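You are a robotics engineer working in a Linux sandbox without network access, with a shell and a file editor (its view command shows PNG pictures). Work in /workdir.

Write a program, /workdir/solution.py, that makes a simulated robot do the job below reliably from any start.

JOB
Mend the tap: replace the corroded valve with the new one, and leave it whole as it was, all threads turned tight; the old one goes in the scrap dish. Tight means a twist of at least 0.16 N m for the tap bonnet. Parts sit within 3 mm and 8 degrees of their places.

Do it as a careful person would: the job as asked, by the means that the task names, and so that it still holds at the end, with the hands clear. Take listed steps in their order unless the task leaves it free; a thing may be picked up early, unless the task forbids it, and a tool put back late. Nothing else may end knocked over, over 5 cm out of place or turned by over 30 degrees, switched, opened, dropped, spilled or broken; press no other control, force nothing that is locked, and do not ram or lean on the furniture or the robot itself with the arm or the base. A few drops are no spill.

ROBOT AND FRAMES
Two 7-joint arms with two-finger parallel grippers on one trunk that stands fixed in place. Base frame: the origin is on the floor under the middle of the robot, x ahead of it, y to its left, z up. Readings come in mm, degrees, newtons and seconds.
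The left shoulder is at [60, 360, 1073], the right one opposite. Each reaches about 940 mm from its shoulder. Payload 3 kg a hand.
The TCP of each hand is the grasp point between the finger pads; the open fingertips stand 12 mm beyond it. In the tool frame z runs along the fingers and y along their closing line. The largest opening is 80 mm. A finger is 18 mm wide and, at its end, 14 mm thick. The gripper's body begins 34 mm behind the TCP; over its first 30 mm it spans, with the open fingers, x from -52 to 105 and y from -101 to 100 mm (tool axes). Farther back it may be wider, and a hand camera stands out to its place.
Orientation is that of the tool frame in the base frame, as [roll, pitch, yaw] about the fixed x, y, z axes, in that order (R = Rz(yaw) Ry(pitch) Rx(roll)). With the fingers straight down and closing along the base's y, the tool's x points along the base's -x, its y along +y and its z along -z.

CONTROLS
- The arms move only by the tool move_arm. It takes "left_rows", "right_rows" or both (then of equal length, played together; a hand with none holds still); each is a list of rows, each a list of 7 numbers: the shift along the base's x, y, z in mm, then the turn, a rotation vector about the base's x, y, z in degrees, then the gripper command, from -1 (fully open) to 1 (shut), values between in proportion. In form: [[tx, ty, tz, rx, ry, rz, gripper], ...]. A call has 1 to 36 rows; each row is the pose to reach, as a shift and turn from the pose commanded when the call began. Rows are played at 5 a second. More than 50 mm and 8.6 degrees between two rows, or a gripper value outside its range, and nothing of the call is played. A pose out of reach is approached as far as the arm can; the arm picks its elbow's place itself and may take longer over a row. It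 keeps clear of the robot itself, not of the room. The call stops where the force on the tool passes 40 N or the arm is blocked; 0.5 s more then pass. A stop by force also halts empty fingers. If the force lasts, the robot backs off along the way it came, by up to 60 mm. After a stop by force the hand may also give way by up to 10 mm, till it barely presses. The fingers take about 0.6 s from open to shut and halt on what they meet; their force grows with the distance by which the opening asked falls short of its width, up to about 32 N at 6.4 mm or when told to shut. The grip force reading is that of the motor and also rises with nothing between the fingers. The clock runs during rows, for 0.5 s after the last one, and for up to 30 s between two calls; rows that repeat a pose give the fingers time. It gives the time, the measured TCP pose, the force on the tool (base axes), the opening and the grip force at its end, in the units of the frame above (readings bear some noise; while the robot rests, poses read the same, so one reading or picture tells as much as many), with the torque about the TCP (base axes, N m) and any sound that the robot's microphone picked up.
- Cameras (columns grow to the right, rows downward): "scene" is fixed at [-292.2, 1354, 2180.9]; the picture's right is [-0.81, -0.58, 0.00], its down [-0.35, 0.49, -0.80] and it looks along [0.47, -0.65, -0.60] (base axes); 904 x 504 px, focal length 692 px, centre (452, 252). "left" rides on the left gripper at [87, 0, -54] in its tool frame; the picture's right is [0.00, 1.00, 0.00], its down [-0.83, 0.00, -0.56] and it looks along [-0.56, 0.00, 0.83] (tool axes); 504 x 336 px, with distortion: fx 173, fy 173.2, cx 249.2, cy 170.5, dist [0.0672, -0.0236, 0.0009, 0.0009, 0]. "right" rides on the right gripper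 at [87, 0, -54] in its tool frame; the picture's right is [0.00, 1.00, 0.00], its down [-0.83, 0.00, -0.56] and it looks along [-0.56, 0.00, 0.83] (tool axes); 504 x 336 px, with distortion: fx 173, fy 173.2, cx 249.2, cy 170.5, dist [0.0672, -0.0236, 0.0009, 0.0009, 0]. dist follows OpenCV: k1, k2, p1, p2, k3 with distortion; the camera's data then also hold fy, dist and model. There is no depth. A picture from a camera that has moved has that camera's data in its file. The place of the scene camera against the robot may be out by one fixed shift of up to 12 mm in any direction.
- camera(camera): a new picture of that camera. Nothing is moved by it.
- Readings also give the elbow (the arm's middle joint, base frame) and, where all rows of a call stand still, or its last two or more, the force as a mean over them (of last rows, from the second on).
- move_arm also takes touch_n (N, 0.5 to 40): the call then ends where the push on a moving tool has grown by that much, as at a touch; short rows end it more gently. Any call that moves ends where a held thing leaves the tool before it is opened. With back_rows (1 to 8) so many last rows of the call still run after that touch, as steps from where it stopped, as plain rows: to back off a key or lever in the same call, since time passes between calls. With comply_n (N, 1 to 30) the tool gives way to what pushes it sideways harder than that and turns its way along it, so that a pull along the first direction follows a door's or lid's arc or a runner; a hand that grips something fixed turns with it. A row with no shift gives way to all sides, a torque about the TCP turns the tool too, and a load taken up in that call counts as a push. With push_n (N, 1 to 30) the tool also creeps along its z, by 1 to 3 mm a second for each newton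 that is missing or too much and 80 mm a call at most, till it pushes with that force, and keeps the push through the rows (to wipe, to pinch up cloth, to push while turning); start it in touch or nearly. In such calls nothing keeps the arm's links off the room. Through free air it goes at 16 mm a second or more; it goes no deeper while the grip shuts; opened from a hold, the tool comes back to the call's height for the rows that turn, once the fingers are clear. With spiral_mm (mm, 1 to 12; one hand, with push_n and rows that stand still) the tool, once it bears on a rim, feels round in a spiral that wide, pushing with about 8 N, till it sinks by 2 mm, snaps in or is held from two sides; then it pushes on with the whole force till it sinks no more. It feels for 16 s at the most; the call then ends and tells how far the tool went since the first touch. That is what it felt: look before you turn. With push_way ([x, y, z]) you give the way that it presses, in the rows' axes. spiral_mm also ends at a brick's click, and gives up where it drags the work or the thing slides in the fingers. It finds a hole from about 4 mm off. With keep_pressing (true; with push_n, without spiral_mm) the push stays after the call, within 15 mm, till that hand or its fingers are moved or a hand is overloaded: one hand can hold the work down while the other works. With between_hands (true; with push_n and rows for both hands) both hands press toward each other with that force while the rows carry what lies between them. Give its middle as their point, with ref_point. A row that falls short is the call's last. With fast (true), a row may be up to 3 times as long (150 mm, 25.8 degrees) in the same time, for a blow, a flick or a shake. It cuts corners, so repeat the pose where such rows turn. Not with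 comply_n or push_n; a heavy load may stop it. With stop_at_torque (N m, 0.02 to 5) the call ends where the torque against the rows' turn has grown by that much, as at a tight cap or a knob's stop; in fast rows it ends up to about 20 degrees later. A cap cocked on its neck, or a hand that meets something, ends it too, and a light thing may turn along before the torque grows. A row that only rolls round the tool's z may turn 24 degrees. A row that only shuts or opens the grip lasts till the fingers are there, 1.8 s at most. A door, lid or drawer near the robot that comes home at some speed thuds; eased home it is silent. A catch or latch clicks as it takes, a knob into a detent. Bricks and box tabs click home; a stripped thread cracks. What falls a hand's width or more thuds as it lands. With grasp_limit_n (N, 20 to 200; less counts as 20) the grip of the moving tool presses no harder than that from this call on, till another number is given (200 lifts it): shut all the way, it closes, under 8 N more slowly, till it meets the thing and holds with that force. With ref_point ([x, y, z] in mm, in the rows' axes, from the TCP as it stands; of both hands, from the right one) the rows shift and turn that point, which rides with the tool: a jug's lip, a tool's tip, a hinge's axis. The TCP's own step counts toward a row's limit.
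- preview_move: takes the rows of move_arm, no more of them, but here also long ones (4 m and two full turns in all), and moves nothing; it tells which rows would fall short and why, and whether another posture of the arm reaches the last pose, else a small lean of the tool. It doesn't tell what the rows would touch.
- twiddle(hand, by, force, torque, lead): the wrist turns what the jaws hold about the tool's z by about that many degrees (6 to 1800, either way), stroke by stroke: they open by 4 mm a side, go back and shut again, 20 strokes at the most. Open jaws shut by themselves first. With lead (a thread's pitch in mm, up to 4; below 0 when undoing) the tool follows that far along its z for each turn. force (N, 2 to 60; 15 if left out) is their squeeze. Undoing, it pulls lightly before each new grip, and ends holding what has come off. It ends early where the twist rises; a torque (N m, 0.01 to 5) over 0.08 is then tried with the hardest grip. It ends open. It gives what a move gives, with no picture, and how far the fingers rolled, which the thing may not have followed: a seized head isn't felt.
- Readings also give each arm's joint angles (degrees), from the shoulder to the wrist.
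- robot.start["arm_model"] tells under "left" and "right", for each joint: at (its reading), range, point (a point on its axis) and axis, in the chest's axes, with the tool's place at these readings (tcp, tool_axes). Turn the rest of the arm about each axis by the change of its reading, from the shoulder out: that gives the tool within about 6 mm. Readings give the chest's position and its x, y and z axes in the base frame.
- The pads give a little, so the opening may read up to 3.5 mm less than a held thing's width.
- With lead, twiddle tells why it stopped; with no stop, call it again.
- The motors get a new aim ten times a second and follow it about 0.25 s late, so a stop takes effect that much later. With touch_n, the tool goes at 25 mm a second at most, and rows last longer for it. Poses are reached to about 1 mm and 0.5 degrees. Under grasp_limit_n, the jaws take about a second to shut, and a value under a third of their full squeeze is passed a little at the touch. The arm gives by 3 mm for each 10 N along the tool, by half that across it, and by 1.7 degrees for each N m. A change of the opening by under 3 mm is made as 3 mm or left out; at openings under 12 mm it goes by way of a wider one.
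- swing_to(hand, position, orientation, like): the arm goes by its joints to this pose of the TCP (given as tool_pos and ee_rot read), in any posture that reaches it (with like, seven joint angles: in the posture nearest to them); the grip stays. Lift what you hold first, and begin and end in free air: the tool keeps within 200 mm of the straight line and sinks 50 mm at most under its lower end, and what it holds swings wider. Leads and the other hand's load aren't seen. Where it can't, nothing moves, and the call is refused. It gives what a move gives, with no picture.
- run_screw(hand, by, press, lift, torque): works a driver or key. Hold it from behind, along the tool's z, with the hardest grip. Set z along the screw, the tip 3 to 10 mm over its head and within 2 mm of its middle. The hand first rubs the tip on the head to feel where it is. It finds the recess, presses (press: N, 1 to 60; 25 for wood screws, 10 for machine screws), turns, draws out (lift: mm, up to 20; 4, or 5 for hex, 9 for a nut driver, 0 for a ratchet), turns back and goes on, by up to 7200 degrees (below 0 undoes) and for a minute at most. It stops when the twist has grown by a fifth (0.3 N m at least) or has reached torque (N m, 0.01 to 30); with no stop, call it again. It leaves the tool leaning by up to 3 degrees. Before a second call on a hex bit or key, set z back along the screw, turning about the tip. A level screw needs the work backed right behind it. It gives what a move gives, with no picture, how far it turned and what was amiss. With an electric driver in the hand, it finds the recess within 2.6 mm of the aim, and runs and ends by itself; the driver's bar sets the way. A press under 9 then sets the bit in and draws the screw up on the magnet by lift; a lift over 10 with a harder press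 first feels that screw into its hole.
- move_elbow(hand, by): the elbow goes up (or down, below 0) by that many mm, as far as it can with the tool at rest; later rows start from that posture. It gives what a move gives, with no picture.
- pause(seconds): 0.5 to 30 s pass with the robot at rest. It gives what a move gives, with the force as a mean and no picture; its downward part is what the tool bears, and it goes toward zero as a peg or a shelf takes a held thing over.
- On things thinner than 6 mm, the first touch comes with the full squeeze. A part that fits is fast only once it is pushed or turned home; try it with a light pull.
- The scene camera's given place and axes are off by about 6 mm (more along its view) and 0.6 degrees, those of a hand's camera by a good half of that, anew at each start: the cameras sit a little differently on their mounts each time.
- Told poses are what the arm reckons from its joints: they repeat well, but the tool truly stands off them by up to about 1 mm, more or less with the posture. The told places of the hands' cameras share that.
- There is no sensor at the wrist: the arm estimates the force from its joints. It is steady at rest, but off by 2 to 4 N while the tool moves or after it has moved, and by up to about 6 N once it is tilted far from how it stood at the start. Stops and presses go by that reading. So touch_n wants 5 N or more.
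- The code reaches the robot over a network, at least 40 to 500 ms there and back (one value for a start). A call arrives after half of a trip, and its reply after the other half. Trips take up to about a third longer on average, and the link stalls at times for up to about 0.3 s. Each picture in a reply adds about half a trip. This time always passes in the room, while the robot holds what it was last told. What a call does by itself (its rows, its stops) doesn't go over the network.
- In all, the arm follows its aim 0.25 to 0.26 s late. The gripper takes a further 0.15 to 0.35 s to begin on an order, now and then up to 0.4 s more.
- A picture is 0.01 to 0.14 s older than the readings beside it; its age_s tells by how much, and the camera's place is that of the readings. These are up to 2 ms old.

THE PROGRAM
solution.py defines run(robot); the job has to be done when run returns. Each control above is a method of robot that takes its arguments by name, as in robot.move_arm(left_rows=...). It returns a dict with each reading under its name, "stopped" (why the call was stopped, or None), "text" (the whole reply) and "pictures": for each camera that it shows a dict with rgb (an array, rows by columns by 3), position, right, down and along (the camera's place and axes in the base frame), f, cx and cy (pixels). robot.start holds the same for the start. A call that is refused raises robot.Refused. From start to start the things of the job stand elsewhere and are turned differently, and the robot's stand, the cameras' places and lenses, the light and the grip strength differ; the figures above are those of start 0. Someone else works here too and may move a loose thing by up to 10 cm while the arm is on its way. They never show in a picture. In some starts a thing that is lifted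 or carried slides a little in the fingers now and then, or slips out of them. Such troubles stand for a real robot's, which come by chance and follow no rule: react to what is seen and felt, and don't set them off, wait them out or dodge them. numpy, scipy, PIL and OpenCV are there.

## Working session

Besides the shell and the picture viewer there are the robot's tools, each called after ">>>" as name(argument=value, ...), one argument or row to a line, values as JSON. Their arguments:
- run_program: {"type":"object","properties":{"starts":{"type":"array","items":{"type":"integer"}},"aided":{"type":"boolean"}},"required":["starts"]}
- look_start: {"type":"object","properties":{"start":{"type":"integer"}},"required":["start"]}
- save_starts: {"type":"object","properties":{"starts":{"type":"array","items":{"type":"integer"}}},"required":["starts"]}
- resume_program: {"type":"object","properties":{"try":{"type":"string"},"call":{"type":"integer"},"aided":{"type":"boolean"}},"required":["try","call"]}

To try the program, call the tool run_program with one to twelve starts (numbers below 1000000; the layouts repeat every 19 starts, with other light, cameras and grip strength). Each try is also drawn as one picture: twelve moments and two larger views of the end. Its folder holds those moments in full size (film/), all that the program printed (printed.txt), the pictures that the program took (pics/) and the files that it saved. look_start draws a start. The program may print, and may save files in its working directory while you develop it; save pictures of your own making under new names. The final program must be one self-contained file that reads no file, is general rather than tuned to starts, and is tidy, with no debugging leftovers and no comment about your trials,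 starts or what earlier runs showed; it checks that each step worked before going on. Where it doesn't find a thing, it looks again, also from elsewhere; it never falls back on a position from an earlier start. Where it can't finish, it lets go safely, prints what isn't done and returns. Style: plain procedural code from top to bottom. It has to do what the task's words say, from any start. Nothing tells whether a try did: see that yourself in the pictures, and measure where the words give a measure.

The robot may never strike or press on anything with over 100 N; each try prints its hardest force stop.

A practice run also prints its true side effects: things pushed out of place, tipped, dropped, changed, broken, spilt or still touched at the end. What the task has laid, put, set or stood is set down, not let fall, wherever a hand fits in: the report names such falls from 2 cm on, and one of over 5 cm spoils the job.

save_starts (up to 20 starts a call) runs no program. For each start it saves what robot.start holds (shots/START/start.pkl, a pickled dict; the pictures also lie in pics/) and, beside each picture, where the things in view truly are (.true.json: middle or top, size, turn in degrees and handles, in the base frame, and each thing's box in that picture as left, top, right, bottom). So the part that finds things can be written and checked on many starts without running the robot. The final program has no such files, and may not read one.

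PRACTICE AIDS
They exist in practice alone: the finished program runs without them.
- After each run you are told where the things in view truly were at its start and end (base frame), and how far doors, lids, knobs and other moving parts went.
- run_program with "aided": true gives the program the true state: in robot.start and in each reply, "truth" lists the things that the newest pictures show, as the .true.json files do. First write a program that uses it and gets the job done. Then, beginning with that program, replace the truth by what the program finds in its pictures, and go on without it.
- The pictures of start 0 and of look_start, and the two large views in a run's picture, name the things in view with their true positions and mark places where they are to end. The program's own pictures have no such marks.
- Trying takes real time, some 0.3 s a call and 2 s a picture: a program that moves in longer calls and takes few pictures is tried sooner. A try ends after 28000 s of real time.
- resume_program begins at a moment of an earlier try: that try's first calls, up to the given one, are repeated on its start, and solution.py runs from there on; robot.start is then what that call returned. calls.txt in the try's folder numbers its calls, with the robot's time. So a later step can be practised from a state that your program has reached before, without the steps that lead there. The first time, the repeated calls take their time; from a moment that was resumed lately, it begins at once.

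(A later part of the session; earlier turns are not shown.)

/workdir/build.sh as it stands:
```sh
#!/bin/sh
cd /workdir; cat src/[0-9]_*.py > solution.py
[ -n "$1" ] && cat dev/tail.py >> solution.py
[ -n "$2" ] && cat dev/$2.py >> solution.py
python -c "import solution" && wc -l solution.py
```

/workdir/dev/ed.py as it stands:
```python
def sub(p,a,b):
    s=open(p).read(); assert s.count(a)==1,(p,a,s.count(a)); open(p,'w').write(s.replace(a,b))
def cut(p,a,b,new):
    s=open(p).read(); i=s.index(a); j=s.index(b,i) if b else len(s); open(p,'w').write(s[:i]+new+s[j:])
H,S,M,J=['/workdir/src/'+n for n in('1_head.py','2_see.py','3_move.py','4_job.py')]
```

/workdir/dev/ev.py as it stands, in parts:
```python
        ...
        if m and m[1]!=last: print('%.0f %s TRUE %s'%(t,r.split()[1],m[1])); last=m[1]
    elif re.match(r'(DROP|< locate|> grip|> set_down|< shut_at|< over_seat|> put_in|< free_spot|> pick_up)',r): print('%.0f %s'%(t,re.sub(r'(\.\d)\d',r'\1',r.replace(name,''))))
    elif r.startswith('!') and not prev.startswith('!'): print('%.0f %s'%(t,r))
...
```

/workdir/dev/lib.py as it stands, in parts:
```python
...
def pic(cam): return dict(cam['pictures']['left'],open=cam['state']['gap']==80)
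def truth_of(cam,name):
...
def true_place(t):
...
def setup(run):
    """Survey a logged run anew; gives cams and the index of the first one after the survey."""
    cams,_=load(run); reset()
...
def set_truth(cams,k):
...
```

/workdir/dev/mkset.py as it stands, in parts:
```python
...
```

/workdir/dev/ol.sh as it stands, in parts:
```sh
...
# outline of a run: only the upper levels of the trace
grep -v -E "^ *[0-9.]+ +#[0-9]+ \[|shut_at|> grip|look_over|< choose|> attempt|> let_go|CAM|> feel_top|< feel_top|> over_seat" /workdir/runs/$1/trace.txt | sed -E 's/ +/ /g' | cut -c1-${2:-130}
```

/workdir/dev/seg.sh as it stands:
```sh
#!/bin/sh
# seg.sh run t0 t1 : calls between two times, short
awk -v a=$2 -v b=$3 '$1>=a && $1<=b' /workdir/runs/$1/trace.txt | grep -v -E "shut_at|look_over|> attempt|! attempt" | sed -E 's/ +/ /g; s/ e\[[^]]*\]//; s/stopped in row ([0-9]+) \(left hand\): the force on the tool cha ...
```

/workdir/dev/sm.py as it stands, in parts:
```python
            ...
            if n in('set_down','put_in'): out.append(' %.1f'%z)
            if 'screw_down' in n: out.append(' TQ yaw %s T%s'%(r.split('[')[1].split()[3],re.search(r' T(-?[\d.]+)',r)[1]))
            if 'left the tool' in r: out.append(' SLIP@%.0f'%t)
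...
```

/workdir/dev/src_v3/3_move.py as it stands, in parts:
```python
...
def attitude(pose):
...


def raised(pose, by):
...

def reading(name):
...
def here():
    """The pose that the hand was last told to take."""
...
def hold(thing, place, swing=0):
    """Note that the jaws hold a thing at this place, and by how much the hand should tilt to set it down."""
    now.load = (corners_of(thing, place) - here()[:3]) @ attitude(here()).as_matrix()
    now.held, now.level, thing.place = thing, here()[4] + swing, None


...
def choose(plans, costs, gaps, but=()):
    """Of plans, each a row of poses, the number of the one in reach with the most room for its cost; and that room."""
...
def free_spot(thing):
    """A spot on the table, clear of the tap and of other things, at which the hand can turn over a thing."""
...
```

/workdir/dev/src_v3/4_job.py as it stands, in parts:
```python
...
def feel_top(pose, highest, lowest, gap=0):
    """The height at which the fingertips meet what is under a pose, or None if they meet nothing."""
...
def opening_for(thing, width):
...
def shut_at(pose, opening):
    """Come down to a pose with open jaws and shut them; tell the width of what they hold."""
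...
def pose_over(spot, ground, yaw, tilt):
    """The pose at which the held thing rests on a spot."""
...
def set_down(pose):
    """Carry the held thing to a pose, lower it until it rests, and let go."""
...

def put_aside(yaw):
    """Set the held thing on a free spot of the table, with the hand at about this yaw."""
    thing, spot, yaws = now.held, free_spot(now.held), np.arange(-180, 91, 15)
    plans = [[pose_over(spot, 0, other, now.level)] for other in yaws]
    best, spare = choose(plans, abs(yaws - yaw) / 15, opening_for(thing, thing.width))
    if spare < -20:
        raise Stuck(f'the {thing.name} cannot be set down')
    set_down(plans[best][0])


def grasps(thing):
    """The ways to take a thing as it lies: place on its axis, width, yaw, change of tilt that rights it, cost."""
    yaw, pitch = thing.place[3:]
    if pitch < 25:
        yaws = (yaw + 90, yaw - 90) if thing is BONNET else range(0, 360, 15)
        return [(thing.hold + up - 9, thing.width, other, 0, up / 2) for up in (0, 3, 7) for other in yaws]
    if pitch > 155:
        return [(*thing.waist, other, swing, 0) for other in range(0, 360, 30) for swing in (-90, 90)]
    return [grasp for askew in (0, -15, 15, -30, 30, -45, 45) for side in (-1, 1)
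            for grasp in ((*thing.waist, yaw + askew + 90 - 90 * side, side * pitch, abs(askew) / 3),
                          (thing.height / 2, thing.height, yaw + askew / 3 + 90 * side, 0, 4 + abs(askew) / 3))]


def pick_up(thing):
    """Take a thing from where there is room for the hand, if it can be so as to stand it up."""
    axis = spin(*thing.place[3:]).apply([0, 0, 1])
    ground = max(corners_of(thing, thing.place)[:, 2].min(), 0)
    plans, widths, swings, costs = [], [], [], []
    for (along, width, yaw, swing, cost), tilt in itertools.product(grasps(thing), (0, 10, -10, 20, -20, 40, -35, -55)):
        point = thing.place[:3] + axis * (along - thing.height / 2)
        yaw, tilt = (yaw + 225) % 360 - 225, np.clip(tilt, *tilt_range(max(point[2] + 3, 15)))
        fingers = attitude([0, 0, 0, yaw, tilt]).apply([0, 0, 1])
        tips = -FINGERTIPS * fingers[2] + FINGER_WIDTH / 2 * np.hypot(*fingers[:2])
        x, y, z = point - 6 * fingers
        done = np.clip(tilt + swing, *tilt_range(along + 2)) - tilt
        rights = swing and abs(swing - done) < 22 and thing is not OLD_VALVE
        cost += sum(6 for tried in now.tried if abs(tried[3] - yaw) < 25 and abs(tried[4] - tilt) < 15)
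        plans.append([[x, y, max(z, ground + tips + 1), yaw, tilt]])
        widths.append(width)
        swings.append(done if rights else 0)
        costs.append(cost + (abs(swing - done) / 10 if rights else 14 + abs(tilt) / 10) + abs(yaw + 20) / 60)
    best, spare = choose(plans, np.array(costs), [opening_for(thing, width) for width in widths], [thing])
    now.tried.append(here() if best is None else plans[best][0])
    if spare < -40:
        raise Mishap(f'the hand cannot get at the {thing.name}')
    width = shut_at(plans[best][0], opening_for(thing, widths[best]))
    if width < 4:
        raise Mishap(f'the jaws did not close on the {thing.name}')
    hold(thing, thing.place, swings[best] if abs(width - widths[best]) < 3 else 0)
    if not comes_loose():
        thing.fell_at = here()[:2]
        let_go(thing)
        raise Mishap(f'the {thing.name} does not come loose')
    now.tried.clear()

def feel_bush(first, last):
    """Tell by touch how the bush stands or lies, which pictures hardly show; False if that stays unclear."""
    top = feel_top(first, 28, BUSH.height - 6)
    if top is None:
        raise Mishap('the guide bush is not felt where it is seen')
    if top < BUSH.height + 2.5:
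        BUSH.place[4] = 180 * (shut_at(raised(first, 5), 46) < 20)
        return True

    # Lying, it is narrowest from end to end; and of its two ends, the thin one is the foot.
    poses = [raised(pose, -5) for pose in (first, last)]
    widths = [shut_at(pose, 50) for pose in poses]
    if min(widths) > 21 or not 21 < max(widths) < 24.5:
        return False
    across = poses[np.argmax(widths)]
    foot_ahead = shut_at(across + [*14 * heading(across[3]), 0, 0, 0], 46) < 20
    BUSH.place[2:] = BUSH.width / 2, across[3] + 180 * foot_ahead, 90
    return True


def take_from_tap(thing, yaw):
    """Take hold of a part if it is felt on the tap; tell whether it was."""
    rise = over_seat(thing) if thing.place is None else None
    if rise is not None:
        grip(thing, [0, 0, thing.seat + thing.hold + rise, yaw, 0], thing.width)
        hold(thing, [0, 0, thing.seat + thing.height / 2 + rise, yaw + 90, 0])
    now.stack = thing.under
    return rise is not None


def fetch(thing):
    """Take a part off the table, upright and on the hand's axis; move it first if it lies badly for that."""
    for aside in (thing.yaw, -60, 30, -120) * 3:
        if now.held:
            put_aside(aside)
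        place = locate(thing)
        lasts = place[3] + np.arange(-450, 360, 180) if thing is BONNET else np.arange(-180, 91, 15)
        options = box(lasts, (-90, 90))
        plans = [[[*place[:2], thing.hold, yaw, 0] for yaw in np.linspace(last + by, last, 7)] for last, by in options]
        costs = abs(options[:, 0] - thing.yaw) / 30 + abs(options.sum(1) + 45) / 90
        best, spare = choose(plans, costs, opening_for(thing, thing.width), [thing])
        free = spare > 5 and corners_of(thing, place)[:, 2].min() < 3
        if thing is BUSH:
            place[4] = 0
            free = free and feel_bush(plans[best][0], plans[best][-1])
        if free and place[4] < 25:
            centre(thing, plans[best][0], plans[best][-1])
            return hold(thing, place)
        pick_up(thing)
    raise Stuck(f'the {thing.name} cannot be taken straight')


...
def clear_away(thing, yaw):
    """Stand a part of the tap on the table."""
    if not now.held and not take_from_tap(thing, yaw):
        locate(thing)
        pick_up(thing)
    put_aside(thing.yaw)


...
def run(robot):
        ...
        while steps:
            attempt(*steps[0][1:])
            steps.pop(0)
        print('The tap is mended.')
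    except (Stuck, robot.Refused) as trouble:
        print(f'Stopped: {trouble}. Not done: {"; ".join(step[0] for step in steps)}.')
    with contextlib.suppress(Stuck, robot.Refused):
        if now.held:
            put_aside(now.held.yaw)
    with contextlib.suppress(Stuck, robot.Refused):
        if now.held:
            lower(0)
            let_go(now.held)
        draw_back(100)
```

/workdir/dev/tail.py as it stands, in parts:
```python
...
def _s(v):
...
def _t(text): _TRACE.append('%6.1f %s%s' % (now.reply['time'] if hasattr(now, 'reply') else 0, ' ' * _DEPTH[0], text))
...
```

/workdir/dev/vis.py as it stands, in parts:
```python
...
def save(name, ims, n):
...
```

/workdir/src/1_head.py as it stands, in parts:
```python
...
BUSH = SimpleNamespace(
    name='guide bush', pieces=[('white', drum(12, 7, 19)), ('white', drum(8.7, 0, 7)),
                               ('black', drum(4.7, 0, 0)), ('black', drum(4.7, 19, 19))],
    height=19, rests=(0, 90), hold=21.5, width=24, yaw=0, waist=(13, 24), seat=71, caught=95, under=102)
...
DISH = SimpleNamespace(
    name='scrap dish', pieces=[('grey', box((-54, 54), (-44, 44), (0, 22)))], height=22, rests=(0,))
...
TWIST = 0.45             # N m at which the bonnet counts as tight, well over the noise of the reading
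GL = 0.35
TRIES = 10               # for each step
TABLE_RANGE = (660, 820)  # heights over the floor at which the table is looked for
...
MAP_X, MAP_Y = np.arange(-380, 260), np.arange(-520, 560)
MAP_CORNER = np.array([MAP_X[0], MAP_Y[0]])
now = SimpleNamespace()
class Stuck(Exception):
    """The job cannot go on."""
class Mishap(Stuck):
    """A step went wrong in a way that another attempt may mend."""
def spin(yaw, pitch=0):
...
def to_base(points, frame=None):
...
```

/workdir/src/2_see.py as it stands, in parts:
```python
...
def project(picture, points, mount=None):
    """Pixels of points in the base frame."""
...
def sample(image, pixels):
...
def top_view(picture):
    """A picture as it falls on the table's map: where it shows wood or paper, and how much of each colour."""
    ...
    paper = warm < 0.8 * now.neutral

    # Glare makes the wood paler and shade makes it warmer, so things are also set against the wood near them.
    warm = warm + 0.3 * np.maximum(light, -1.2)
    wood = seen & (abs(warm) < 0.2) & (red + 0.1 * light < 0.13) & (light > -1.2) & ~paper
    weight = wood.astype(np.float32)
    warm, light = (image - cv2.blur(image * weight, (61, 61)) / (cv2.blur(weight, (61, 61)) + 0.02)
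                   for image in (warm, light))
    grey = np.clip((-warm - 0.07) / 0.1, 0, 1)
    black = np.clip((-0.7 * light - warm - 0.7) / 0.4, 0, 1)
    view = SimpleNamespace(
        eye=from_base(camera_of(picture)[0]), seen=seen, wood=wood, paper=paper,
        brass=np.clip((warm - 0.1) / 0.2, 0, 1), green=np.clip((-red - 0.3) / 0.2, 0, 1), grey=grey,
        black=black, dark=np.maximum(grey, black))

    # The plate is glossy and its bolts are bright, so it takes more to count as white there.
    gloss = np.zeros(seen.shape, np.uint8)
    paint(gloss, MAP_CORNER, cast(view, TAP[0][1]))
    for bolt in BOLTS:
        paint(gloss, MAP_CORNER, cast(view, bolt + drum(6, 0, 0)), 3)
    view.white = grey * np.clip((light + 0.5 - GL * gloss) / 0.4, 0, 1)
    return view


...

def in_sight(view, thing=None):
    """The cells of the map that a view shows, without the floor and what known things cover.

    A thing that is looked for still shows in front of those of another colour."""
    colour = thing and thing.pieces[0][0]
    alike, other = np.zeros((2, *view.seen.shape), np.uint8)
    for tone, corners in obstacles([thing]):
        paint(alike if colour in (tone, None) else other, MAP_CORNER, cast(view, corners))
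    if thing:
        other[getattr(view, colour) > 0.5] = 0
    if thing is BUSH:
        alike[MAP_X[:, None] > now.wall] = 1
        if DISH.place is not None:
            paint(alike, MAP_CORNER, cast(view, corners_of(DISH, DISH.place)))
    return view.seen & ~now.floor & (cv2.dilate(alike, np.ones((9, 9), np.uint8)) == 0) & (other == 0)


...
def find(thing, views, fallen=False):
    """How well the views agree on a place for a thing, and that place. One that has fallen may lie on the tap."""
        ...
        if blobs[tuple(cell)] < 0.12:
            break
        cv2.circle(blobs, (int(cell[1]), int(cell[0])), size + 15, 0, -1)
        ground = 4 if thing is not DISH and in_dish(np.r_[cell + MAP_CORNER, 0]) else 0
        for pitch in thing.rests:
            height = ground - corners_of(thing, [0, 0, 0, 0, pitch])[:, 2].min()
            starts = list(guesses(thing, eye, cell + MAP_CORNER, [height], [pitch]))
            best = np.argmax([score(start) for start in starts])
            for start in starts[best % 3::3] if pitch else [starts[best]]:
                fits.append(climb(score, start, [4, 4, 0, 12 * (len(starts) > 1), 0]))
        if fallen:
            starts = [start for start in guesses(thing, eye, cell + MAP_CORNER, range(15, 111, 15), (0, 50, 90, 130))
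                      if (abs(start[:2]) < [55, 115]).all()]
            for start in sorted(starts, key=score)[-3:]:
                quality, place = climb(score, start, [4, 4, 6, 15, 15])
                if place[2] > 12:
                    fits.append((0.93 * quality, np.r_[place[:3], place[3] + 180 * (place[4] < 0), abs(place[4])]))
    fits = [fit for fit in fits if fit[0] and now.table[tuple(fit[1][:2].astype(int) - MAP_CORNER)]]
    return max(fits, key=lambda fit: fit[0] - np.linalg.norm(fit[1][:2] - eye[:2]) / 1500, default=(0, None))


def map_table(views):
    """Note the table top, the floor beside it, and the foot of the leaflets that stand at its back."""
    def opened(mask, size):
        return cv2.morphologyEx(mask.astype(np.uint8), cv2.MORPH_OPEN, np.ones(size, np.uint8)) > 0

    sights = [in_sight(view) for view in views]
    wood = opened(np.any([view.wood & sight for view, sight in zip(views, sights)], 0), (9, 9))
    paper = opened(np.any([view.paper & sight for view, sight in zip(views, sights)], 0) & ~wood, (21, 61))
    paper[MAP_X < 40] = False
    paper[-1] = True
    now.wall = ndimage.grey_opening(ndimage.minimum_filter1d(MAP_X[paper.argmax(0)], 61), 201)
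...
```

View /workdir/pics/a.png

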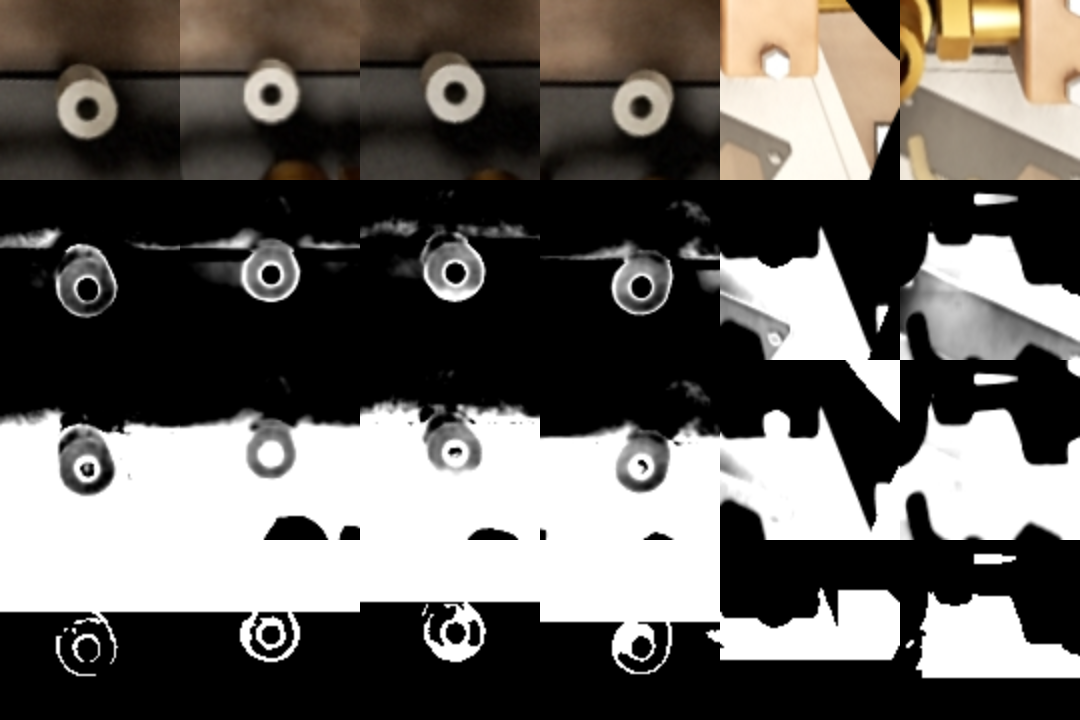

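```bash
cd /workdir/dev && python - <<'E'
from ed import *
sub(S,"grey = np.clip((-warm - 0.07) / 0.1, 0, 1)","grey = np.clip((0.3 * np.maximum(light - 0.4, 0) - warm - 0.07) / 0.1, 0, 1)")
sub(S,"        alike[MAP_X[:, None] > now.wall] = 1\n","        alike[opened(view.white > 0.5, (45, 45)) | (MAP_X[:, None] > now.wall)] = 1\n")
sub(S,'''    def opened(mask, size):
        return cv2.morphologyEx(mask.astype(np.uint8), cv2.MORPH_OPEN, np.ones(size, np.uint8)) > 0

''','')
sub(S,'''def in_sight(''','''def opened(mask, size):
    """A mask without its parts that are smaller than this size."""
    return cv2.morphologyEx(mask.astype(np.uint8), cv2.MORPH_OPEN, np.ones(size, np.uint8)) > 0


def in_sight(''')
E
python w2.py 0.35; python w2.py 0.55;  python mkset.py 022 024 025; python t2.py bush up
```

```text
025_start3 0.79 0.61 0.71 0.74 0.81 0.72 0.77F 0.71 0.78 0.76 0.48 0.80
025_start0 0.81 0.47F 0.65F 0.76 0.62F 0.78 0.75 0.76
025_start7 0.22F 0.00F 0.28F 0.00F 0.44F 0.34F 0.20F 0.00F 0.36F 0.28F 0.47F 0.21F 0.31F 0.00F
025_start2 0.31F 0.00F 0.00F 0.00F 0.80 0.79 0.16F 0.00F 0.00F 0.00F 0.25F 0.26F 0.00F 0.24F
025_start3 0.77 0.60 0.72 0.74 0.82 0.71 0.72F 0.70 0.74 0.70 0.46 0.78
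025_start0 0.81 0.47F 0.65F 0.76 0.62F 0.78 0.75 0.76
025_start7 0.22F 0.00F 0.28F 0.00F 0.37F 0.12F 0.00F 0.00F 0.20F 0.19F 0.14F 0.20F 0.21F 0.00F
025_start2 0.31F 0.00F 0.00F 0.00F 0.80 0.79 0.16F 0.00F 0.00F 0.00F 0.25F 0.26F 0.00F 0.00F
Counter({('new valve', 0): 72, ('guide bush', 90): 58, ('guide bush', 0): 43, ('tap bonnet', 0): 25, ('new valve', 97): 25, ('corroded valve', 0): 14, ('guide bush', 180): 13, ('guide bush', 66): 4, ('tap bonnet', 113): 3, ('new valve', 107): 1, ('corroded valve', 101): 1, ('new valve', 105): 1, ('tap bonnet', 81): 1, ('tap bonnet', 91): 1, ('corroded valve', 97): 1})
24 0 29 guide  q0.66 e2.4 h0 pitch 0 true [-31 157   8 180]
24 0 33 guide  q0.73 e2.3 h5 pitch 90 true [-93 150  10  66]
24 0 35 guide  q0.71 e2.4 h0 pitch 0 true [-99 138   8 180]
24 2 27 guide  q0.70 e2.4 h0 pitch 0 true [-81  30   8 180]
24 2 29 guide  q0.71 e2.5 h0 pitch 0 true [-99 136   8 180]
24 2 31 guide  q0.73 e2.2 h6 pitch 90 true [-98 151  10  66]
24 2 33 guide  q0.72 e2.7 h0 pitch 0 true [-100  127    8  180]
24 4 12 guide  q0.69 e2.2 h0 pitch 0 true [-77 -22   8 180]
24 4 35 guide  q0.67 e2.0 h0 pitch 0 true [-138  -60    8  180]
24 4 37 guide  q0.71 e1.7 h29 pitch 90 true [-143  -70   10   66]
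25 0 44 guide  q0.71 e2.4 h0 pitch 0 true [-74  22   8 180]
25 0 46 guide  q0.71 e2.8 h0 pitch 0 true [-93 141   8 180]
25 0 56 guide  q0.70 e2.2 h0 pitch 0 true [-98 142   8 180]
25 3 35 guide  q0.54 e3.8 h0 pitch 58 true [-38 -10  17   0]
25 6 47 guide  q0.71 e2.1 h0 pitch 0 true [-65 140   9 180]
25 6 53 guide  q0.70 e2.5 h0 pitch 0 true [-101  139    9  180]
25 6 64 guide  q0.72 e2.9 h0 pitch 0 true [-82 182   9 180]
25 6 71 guide  q0.75 e2.8 h15 pitch 90 true [-41 168  11  66]
118 q min/med 0.54 0.78 mean e,h,dp,t [ 1.65  1.38 21.13  0.2 ]
```

```bash
cd /workdir/dev && python - <<'E'
from ed import *
sub(S,"        alike[opened(view.white > 0.5, (45, 45)) | (MAP_X[:, None] > now.wall)] = 1\n","        alike[MAP_X[:, None] > now.wall] = 1\n")
sub(S,'''def opened(mask, size):
    """A mask without its parts that are smaller than this size."""
    return cv2.morphologyEx(mask.astype(np.uint8), cv2.MORPH_OPEN, np.ones(size, np.uint8)) > 0


''','')
sub(S,'''    sights = [in_sight(view) for view in views]
    wood =''','''    def opened(mask, size):
        return cv2.morphologyEx(mask.astype(np.uint8), cv2.MORPH_OPEN, np.ones(size, np.uint8)) > 0

    sights = [in_sight(view) for view in views]
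    wood =''')
sub(S,"light + 0.5 - GL * gloss","light + 0.5 - 0.45 * gloss")
sub(H,"GL = 0.35\n","")
import re,glob
for f in sorted(glob.glob('/workdir/runs/025*/trace.txt')):
    L=open(f).read().split('\n'); out=[]
    for i,l in enumerate(L):
        if '> feel_bush' in l:
            loc=[x for x in L[:i] if '< locate' in x][-1]; pl=[float(v) for v in re.search(r'\[(.*)\]',loc)[1].split()]
            j=next(k for k in range(i+1,len(L)) if re.search('[<!] feel_bush',L[k]))
            w=[float(x.split('=')[1].split()[0]) for x in L[i:j] if '< shut_at' in x]
            ys=[x for x in L[i:j] if '> shut_at' in x]
            top=[x.split('=')[1].split()[0] for x in L[i:j] if '< feel_top' in x]
            if len(w)==3:
                yaw=float(re.findall(r'-?[\d.]+',ys[2].split('shut_at')[1])[3])
                d=(pl[3]-yaw-180*(w[2]<20)+180)%360-180
                out.append('%d(%.0f)'%(d,w[2]))
            elif top and (float(top[0])<21.5)!=(pl[4]<25): out.append('[vision %d top %s]'%(pl[4],top))
    print(f[14:24],*out)
E
```

```text
025_start0 -21(16) -164(0) 14(22) 1(22) -23(22) 21(16)
025_start1 2(22) 0(22) -1(22) 19(0)
025_start2
025_start3
025_start4 [vision 90 top ['19.10']] -19(0) -11(16)
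025_start5
025_start6 0(22) 30(22) -163(0) -31(22) 18(16) -165(0) 16(22) 0(22) 17(22) 3(22) 0(22) 15(22) 3(22)
025_start7
```

```bash
cd /workdir && dev/seg.sh 025_start6 794 803 230 | cut -c1-200; grep -E "^ *80[0-2]\.[0-9] +#" runs/025_start6/trace.txt | cut -c1-200; python dev/ev.py 025_start2 "corroded valve" "> scrap_old" 480 | head -70
```

```text
 794.0 #526 [-100.8 141.3 34.4 -89.6 0.5] e g0.0 T0.01 TOUCH
 794.9 #527 [-101.2 141.4 41.6 -89.6 0.5] g0.0 T0.09 
 794.9 < feel_top = 22.40
 796.4 #528 [-101.2 141.4 41.8 -89.6 0.5] g50.4 T0.09 
 797.3 #529 [-100.9 141.6 51.0 -89.6 0.5] g50.4 T-0.14 
 799.8 #530 [-100.8 140.9 16.2 -89.6 0.5] g50.4 T0.05 
 800.8 #531 [-100.8 141.0 16.3 -89.6 0.5] g50.4 T0.05 
 802.1 #532 [-100.7 140.6 18.6 -89.6 0.5] e g18.9 T-0.02 stopped in row 1 (left hand): the force on the tool passed i stops so far: 1, the hardest at 40 N | stopped in row 1 (left hand): the force on 
 802.1 ! feel_bush Mishap('the hand did not get to its aim (stopped in row 1 (left hand): the force on the tool passed its limit at 40 N (the readings are from after the stop); the commanded pose is n
 802.1 ! fetch Mishap('the hand did not get to its aim (stopped in row 1 (left hand): the force on the tool passed its limit at 40 N (the readings are from after the stop); the commanded pose is now t
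 802.1 > draw_back 30
 800.8     #531 [-100.8 141.0 16.3 -89.6 0.5] e[-0.6 0.3 -0.2] g50.4 F[-0.6 -1.6 2.3] T0.05  
 802.1     #532 [-100.7 140.6 18.6 -89.6 0.5] e g18.9 F[-1.7 0.7 3.2] T-0.02 stopped in row 1 (left hand): the force on the tool passed i stops so far: 1, the hardest at 40 N | stopped in row 1 (left 
183 CAM5 TRUE [-0.5 0.2 79.2] y-90 t0
187 < locate = [20.0 -281.2 11.0 -0.0 0.0]
195 touch -0.3 0.0 113.9 -0.0 0.0
196 < over_seat = -0.1
196 > grip  (0 0 94.9 0 0) 8
202 < shut_at = 8.7
202 ch  (129 15.68)
202 > set_down (-4.0 -280.1 41.8 -15.0 10.0)
205 SLIP -2.1 -112.1 135.0 -6.0 4.1
205 ! set_down Mishap('the corroded valve slipped out of the fingers')
212 CAM7 TRUE [2.1 -198.8 6.2] y89 t97
216 < locate = [29.2 -271.7 11.0 90.6 0.0]
241 < locate = [0.4 -199.1 7.0 175.9 97.0]
241 > pick_up 
241 ch  (96 -6.94)
248 touch -10.2 -198.9 34.0 -34.4 0.0
248 ! shut_at Mishap('the fingers met something on their way down')
259 < locate = [29.1 -272.1 11.0 90.4 0.0]
268 < locate = [0.4 -199.3 7.0 175.9 97.0]
268 > pick_up 
268 ch  (99 -7.94)
276 touch -12.3 -197.7 32.0 -33.9 19.9
276 ! shut_at Mishap('the fingers met something on their way down')
288 < locate = [29.7 -272.6 11.0 90.2 0.0]
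296 < locate = [-0.3 -199.3 7.0 176.0 97.0]
296 > pick_up 
296 ch  (96 -6.27)
301 touch -12.0 -198.3 33.9 -33.9 0.2
301 ! shut_at Mishap('the fingers met something on their way down')
312 < locate = [30.7 -273.5 11.0 90.4 0.0]
320 < locate = [-0.1 -198.8 7.0 176.2 97.0]
320 > pick_up 
320 ch  (99 1.92)
327 touch -12.6 -196.9 30.9 -33.8 20.1
327 ! shut_at Mishap('the fingers met something on their way down')
339 < locate = [24.7 -283.3 11.0 0.2 0.0]
352 < locate = [0.9 -198.8 7.0 176.8 97.0]
352 > pick_up 
352 ch  (1 11.37)
358 touch -10.9 -198.8 34.3 -3.1 10.1
358 ! shut_at Mishap('the fingers met something on their way down')
369 < locate = [32.5 -283.2 11.0 92.2 0.0]
378 < locate = [0.1 -199.0 7.0 177.0 97.0]
378 > pick_up 
378 ch  (163 11.20)
387 < shut_at = 7.6
388 ch  (102 9.02)
388 > set_down (8.4 -301.7 19.3 15.0 20.0)
395 touch 8.3 -302.2 19.4 14.9 20.1
402 CAM32 TRUE [27.9 -297.9 10.2] y116 t97
406 < locate = [32.6 -306.7 11.0 100.8 0.0]
412 < locate = [21.3 -299.2 11.0 193.3 97.0]
420 < locate = [-135.3 -178.8 22.0 0.0 0.0]
420 ch  (24 41.52)
420 > grip new valve (-135.3 -178.8 36 -90.0 0) 8
430 < shut_at = 8.7
430 > grip new valve (-135.3 -178.8 36 0.0 0) 8
434 < shut_at = 8.7
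435 DROP new valve near [-26.3 -34.8 126.0 0.0 0.0]
464 < locate = [-29.4 -32.9 24.5 166.9 14.0]
464 ch  (30 -59.23)
464 > pick_up new valve
464 ch  (195 2.00)
474 < shut_at = 8.3
476 ch  (136 15.17)
476 < free_spot new valve = [-80.0 -180.0]
476 ch  (8 15.24)
476 > set_down (-82.2 -174.2 36.7 -60 20.0)
```

```bash
cd /workdir/dev && cat > w4.py <<'E'
# dish fits in logged close views
from lib import *
from multiprocessing import Pool
def work(run):
    cams,n=setup(run); out=[]; last=None
    for k in range(n+1,len(cams)):
        t=truth_of(cams[k],'scrap dish')
        if not t or not truth_of(cams[k-1],'scrap dish') or cams[k]['state']['places']['scrap dish'] is not None or cams[k-1]['state']['places']['scrap dish'] is not None: continue
        if last==k-1: continue
        last=k
        set_truth(cams,k); t=true_place(t); DISH.place=None
        q,pl=find(DISH,[top_view(pic(c)) for c in (cams[k],cams[k-1])])
        if pl is None: out.append((run,k,0,99,99)); continue
        out.append((run,k,q,np.linalg.norm((pl-t)[:2]),abs((pl[3]-t[3]+90)%180-90)))
    return out[:3]
runs=[d.split('/')[-1] for a in sys.argv[1:] for d in sorted(glob.glob('/workdir/runs/%s*'%a))]
R=sum(Pool(2).map(work,runs),[])
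for r in R:
    if r[3]>4 or r[4]>8 or r[2]<.75: print(r[0],r[1],'q%.2f e%.1f h%.0f'%r[2:])
print(len(R),np.mean([r[2:] for r in R],0))
E
python w4.py 022 025; python - <<'E'
from lib import *
cams,n=setup('025_start2'); rows=[]
for k in (5,6):
    set_truth(cams,k); t=DISH.place; DISH.place=None; p=pic(cams[k]); v=top_view(p)
    i,j=(t[:2]-MAP_CORNER).astype(int); w=np.s_[i-110:i+110,j-110:j+110]
    x,y,z=np.broadcast_arrays(MAP_X[:,None],MAP_Y,0); rgb=sample(p['rgb'],project(p,to_base(np.stack([x,y,z],-1))))
    rows+=[cv2.resize(m,None,fx=1.5,fy=1.5) for m in [rgb[w]]+[(np.clip(m[w],0,1)*255).astype(np.uint8) for m in (v.grey,in_sight(v,DISH)*1.)]]
save('a',rows,3)
E
```

```text
022_start114 6 q0.77 e13.5 h89
022_start117 6 q0.77 e11.7 h90
022_start117 8 q0.76 e12.0 h90
022_start119 8 q0.76 e12.5 h90
022_start121 6 q0.77 e11.6 h86
022_start121 8 q0.78 e12.6 h87
022_start123 6 q0.77 e12.6 h89
022_start123 8 q0.78 e12.2 h88
025_start2 6 q0.76 e15.1 h89
025_start3 8 q0.76 e12.5 h90
025_start3 10 q0.76 e13.3 h89
025_start5 6 q0.78 e12.5 h90
025_start5 8 q0.77 e12.1 h90
43 [ 0.88513176  4.47903056 27.13467424]
```

View /workdir/pics/a.png

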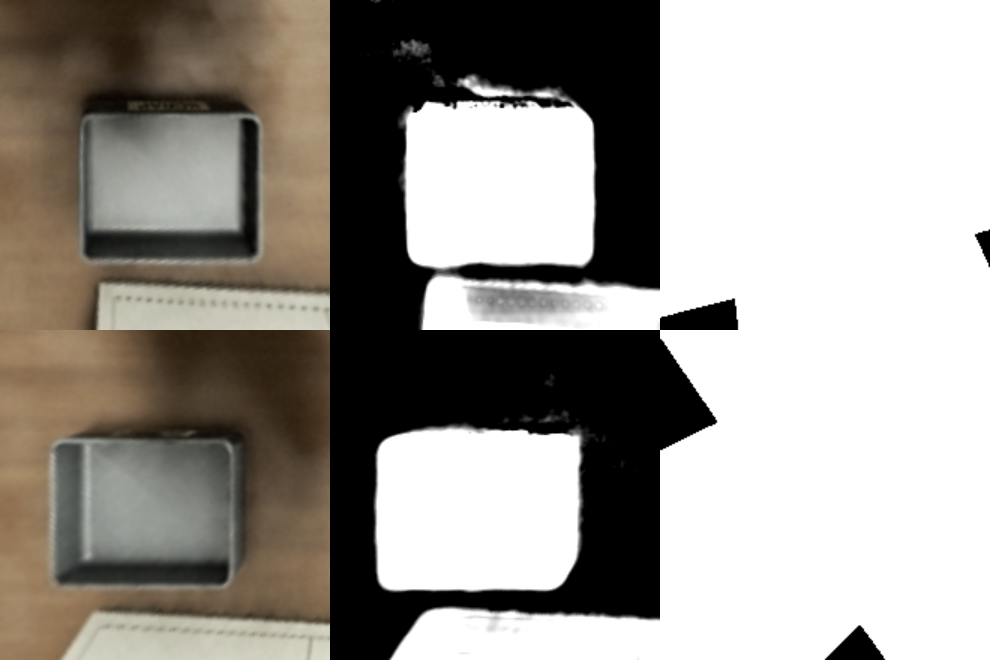

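```bash
cd /workdir/dev && python - <<'E'
from ed import *
sub(S,"for start in starts[best % 3::3] if pitch else [starts[best]]:","for start in starts[best % 3::3]:")
sub(S,"                if place[2] > 12:\n","                if (abs(place[:2]) < [55, 115]).all() and place[2] > 12:\n")
sub(M,'''    now.held, now.level, thing.place = thing, here()[4] + swing, None
''','''    now.foot = spin(*place[3:]).apply([0, 0, -1]) @ attitude(here()).as_matrix()
    now.held, now.level, thing.place = thing, here()[4] + swing, None
''')
cut(J,"def put_aside(","def grasps(",'''def put_aside(way=0):
    """Set the held thing on a free spot of the table; if it will lie, with its foot about this way."""
    thing, spot, yaws = now.held, free_spot(now.held), np.arange(-180, 91, 15)
    x, y, z = attitude([0, 0, 0, 0, now.level]).apply(now.foot)
    yaw = thing.yaw if abs(z) > 0.8 else way - np.degrees(np.arctan2(y, x))
    plans = [[pose_over(spot, 0, other, now.level)] for other in yaws]
    best, spare = choose(plans, abs((yaws - yaw + 180) % 360 - 180) / 15, opening_for(thing, thing.width))
    if spare < -20:
        raise Stuck(f'the {thing.name} cannot be set down')
    set_down(plans[best][0])


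''')
sub(J,'''    plans, widths, swings, costs = [], [], [], []
    for (along, width, yaw, swing, cost), tilt in itertools.product(grasps(thing), (0, 10, -10, 20, -20, 40, -35, -55)):
''','''    plans, widths, openings, swings, costs = [], [], [], [], []
    tilts = (0, 10, -10, 20, -20, 40, -35, -55)
    for (along, width, yaw, swing, cost), tilt, slack in itertools.product(grasps(thing), tilts, (22, 10)):
''')
sub(J,'''        widths.append(width)
''','''        widths.append(width)
        openings.append(min(width + slack, 80))
''')
sub(J,"costs.append(cost + (abs(swing - done) / 10 if rights else 14 + abs(tilt) / 10) + abs(yaw + 20) / 60)",
"costs.append(cost + (abs(swing - done) / 10 if rights else 14 + abs(tilt) / 10) + abs(yaw + 20) / 60 - slack / 2)")
sub(J,"choose(plans, np.array(costs), [opening_for(thing, width) for width in widths], [thing])","choose(plans, np.array(costs), openings, [thing])")
sub(J,"shut_at(plans[best][0], opening_for(thing, widths[best]))","shut_at(plans[best][0], openings[best])")
cut(J,"def feel_bush(","def take_from_tap(",'''def feel_bush(pose):
    """Tell the pitch of the bush by touch, since pictures hardly show on which end it stands."""
    top = feel_top(pose, 28, BUSH.height - 6)
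    if top is None:
        raise Mishap('the guide bush is not felt where it is seen')
    if top > BUSH.height + 2.5:
        return 90
    return 180 * (shut_at(raised(pose, 5), 46) < 20)


''')
sub(J,'''    for aside in (thing.yaw, -60, 30, -120) * 3:
        if now.held:
            put_aside(aside)
''','''    for way in (0, 0, -45, 45) * 3:
        if now.held:
            put_aside(way)
''')
sub(J,'''        if thing is BUSH:
            place[4] = 0
            free = free and feel_bush(plans[best][0], plans[best][-1])
''','''        if free and thing is BUSH:
            place[4] = feel_bush(plans[best][0])
''')
sub(J,"    put_aside(thing.yaw)\n","    put_aside()\n")
sub(J,"put_aside(now.held.yaw)","put_aside()")
E
python w4.py 022 025; cd ..; python dev/ev.py 025_start5 "tap bonnet" "DROP bonnet" | grep -v -E "^[0-9]* ch|free_spot|> pick_up" | head -50;  python dev/ev.py 025_start0 "tap bonnet" "> fit bonnet" 1850| grep -v -E "^[0-9]* ch|free_spot|> pick_up" | head -50
```

```text
43 [0.93610029 0.98318989 0.2846517 ]
843 DROP bonnet way [-6.4 89.0 171.0 -90.0 0.0]
863 CAM44 TRUE [-70.7 225.2 17.4] y-68 t113
875 < locate = [-70.8 227.0 17.9 200.0 113.0]
884 ! shut_at Mishap('the hand did not get to its aim (out of reach)')
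897 < locate = [-70.3 226.8 17.9 200.1 113.0]
913 < shut_at = 36.1
915 > set_down (-21.9 283.4 38.7 -60 41.6)
925 touch -22.0 283.3 36.9 -60.1 41.5
933 CAM50 TRUE [-25.6 289.2 31.4] y28 t0
937 < locate = [-25.1 290.4 32.0 118.1 0.0]
937 > grip bonnet (-25.1 290.4 57 -61.9 0) 52
947 < shut_at = 52.3
947 > grip bonnet (-25.1 290.4 57 -151.9 0) 12
952 < shut_at = 12.4
953 DROP bonnet way [-21.5 247.9 171.0 -90.0 0.0]
974 CAM52 TRUE [-24.6 281.2 31.4] y36 t0
983 < locate = [-24.5 282.0 32.0 126.0 0.0]
983 > grip bonnet (-24.4 282.0 57 -54.0 0) 52
992 < shut_at = 52.3
992 > grip bonnet (-24.4 282.0 57 -144.0 0) 12
996 < shut_at = 12.4
1002 > put_in bonnet
1009 touch 0.1 -0.1 134.7 -89.9 0.0
1018 touch 0.5 -0.4 151.9 -0.1 -0.0
1019 < over_seat = -0.1
1019 > grip bonnet (0 0 132.6 -90 0) 12
1028 < shut_at = 12.4
1029 > grip bonnet (0 0 132.4 45.0 0) 12
1039 < shut_at = 12.4
1042 > grip bonnet (0 0 131.6 45.0 0) 12
1052 < shut_at = 12.4
1055 > grip bonnet (0 0 130.9 45.0 0) 12
1065 < shut_at = 12.4
1069 > grip bonnet (0 0 130.1 45.0 0) 12
1079 < shut_at = 12.4
1083 > grip bonnet (0 0 129.4 45.0 0) 12
1093 < shut_at = 12.4
1096 > grip bonnet (0 0 128.6 45.0 0) 12
1105 < shut_at = 12.4
1109 > grip bonnet (0 0 127.9 45.0 0) 12
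1118 < shut_at = 12.4
1121 > grip bonnet (0 0 127.1 45.0 0) 12
1131 < shut_at = 12.4
1140 > grip bonnet (0 0 127.0 -84.9 0) 12
1144 < shut_at = 12.4
1146 > grip bonnet (0 0 127.0 -92.9 0) 12
1150 < shut_at = 12.7
1151 > grip bonnet (0 0 127.0 -92.5 0) 12
1156 < shut_at = 12.7
1157 > grip bonnet (0 0 127.0 -93.2 0) 12
1729 CAM85 TRUE [-55.0 -55.9 17.0] y35 t91
1741 < locate = [-56.2 -55.3 17.7 304.7 90.0]
1752 < shut_at = 50.5
1753 > set_down (-41.7 283.0 22.5 -60 35.3)
1764 touch -41.8 282.4 23.0 -59.9 35.6
1772 CAM88 TRUE [-34.6 258.1 17.0] y-18 t113
1777 < locate = [-34.9 259.0 17.9 250.4 113.0]
1789 < shut_at = 36.0
1791 > set_down (-38.6 284.9 37.1 75 -59.0)
1799 touch -39.3 283.2 36.6 74.9 -58.5
1808 CAM90 TRUE [-38.7 288.1 31.0] y-14 t0
1812 < locate = [-38.4 288.8 32.0 74.8 0.0]
1812 > grip bonnet (-38.3 288.8 57 -105.1 0) 52
1822 < shut_at = 52.3
1822 > grip bonnet (-38.3 288.8 57 -15.1 0) 12
1827 < shut_at = 12.3
1834 > put_in bonnet
1841 touch 0.0 0.1 135.1 -89.9 0.3
```

```bash
cd /workdir && cp dev/stress.py dev/stress_old.py && cat > dev/stress.py <<'E'


# ================================================================ development only: own drops, to test the recovery
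_rng = np.random.default_rng()
_move = move
_left = {'new valve': 1, 'guide bush': 3, 'bonnet': 2, 'corroded valve': 2}
def move(pose, *a, **k):
    thing, start = now.held, here()
    way = np.array(pose, float) - start
    if thing and not k and _left[thing.name] and np.linalg.norm(way[:3]) > 20 and _rng.random() < (0.6 if thing.name.endswith('valve') else 0.35):
        _left[thing.name] -= 1
        f = _rng.uniform(0.2, 1)
        _move(start + way * max(f - 25 / np.linalg.norm(way[:3]), 0))
        now.gap, now.held = min(reading('finger_gap') + 16, 80), None
        _t('DROP %s %s' % (thing.name, _s(here())))
        _move(start + way * f, settle=2)
        thing.fell_at = here()[:2]
        raise Mishap('own drop of the ' + thing.name)
    return _move(pose, *a, **k)
E
./build.sh dev stress
```

```text
1164 solution.py
```

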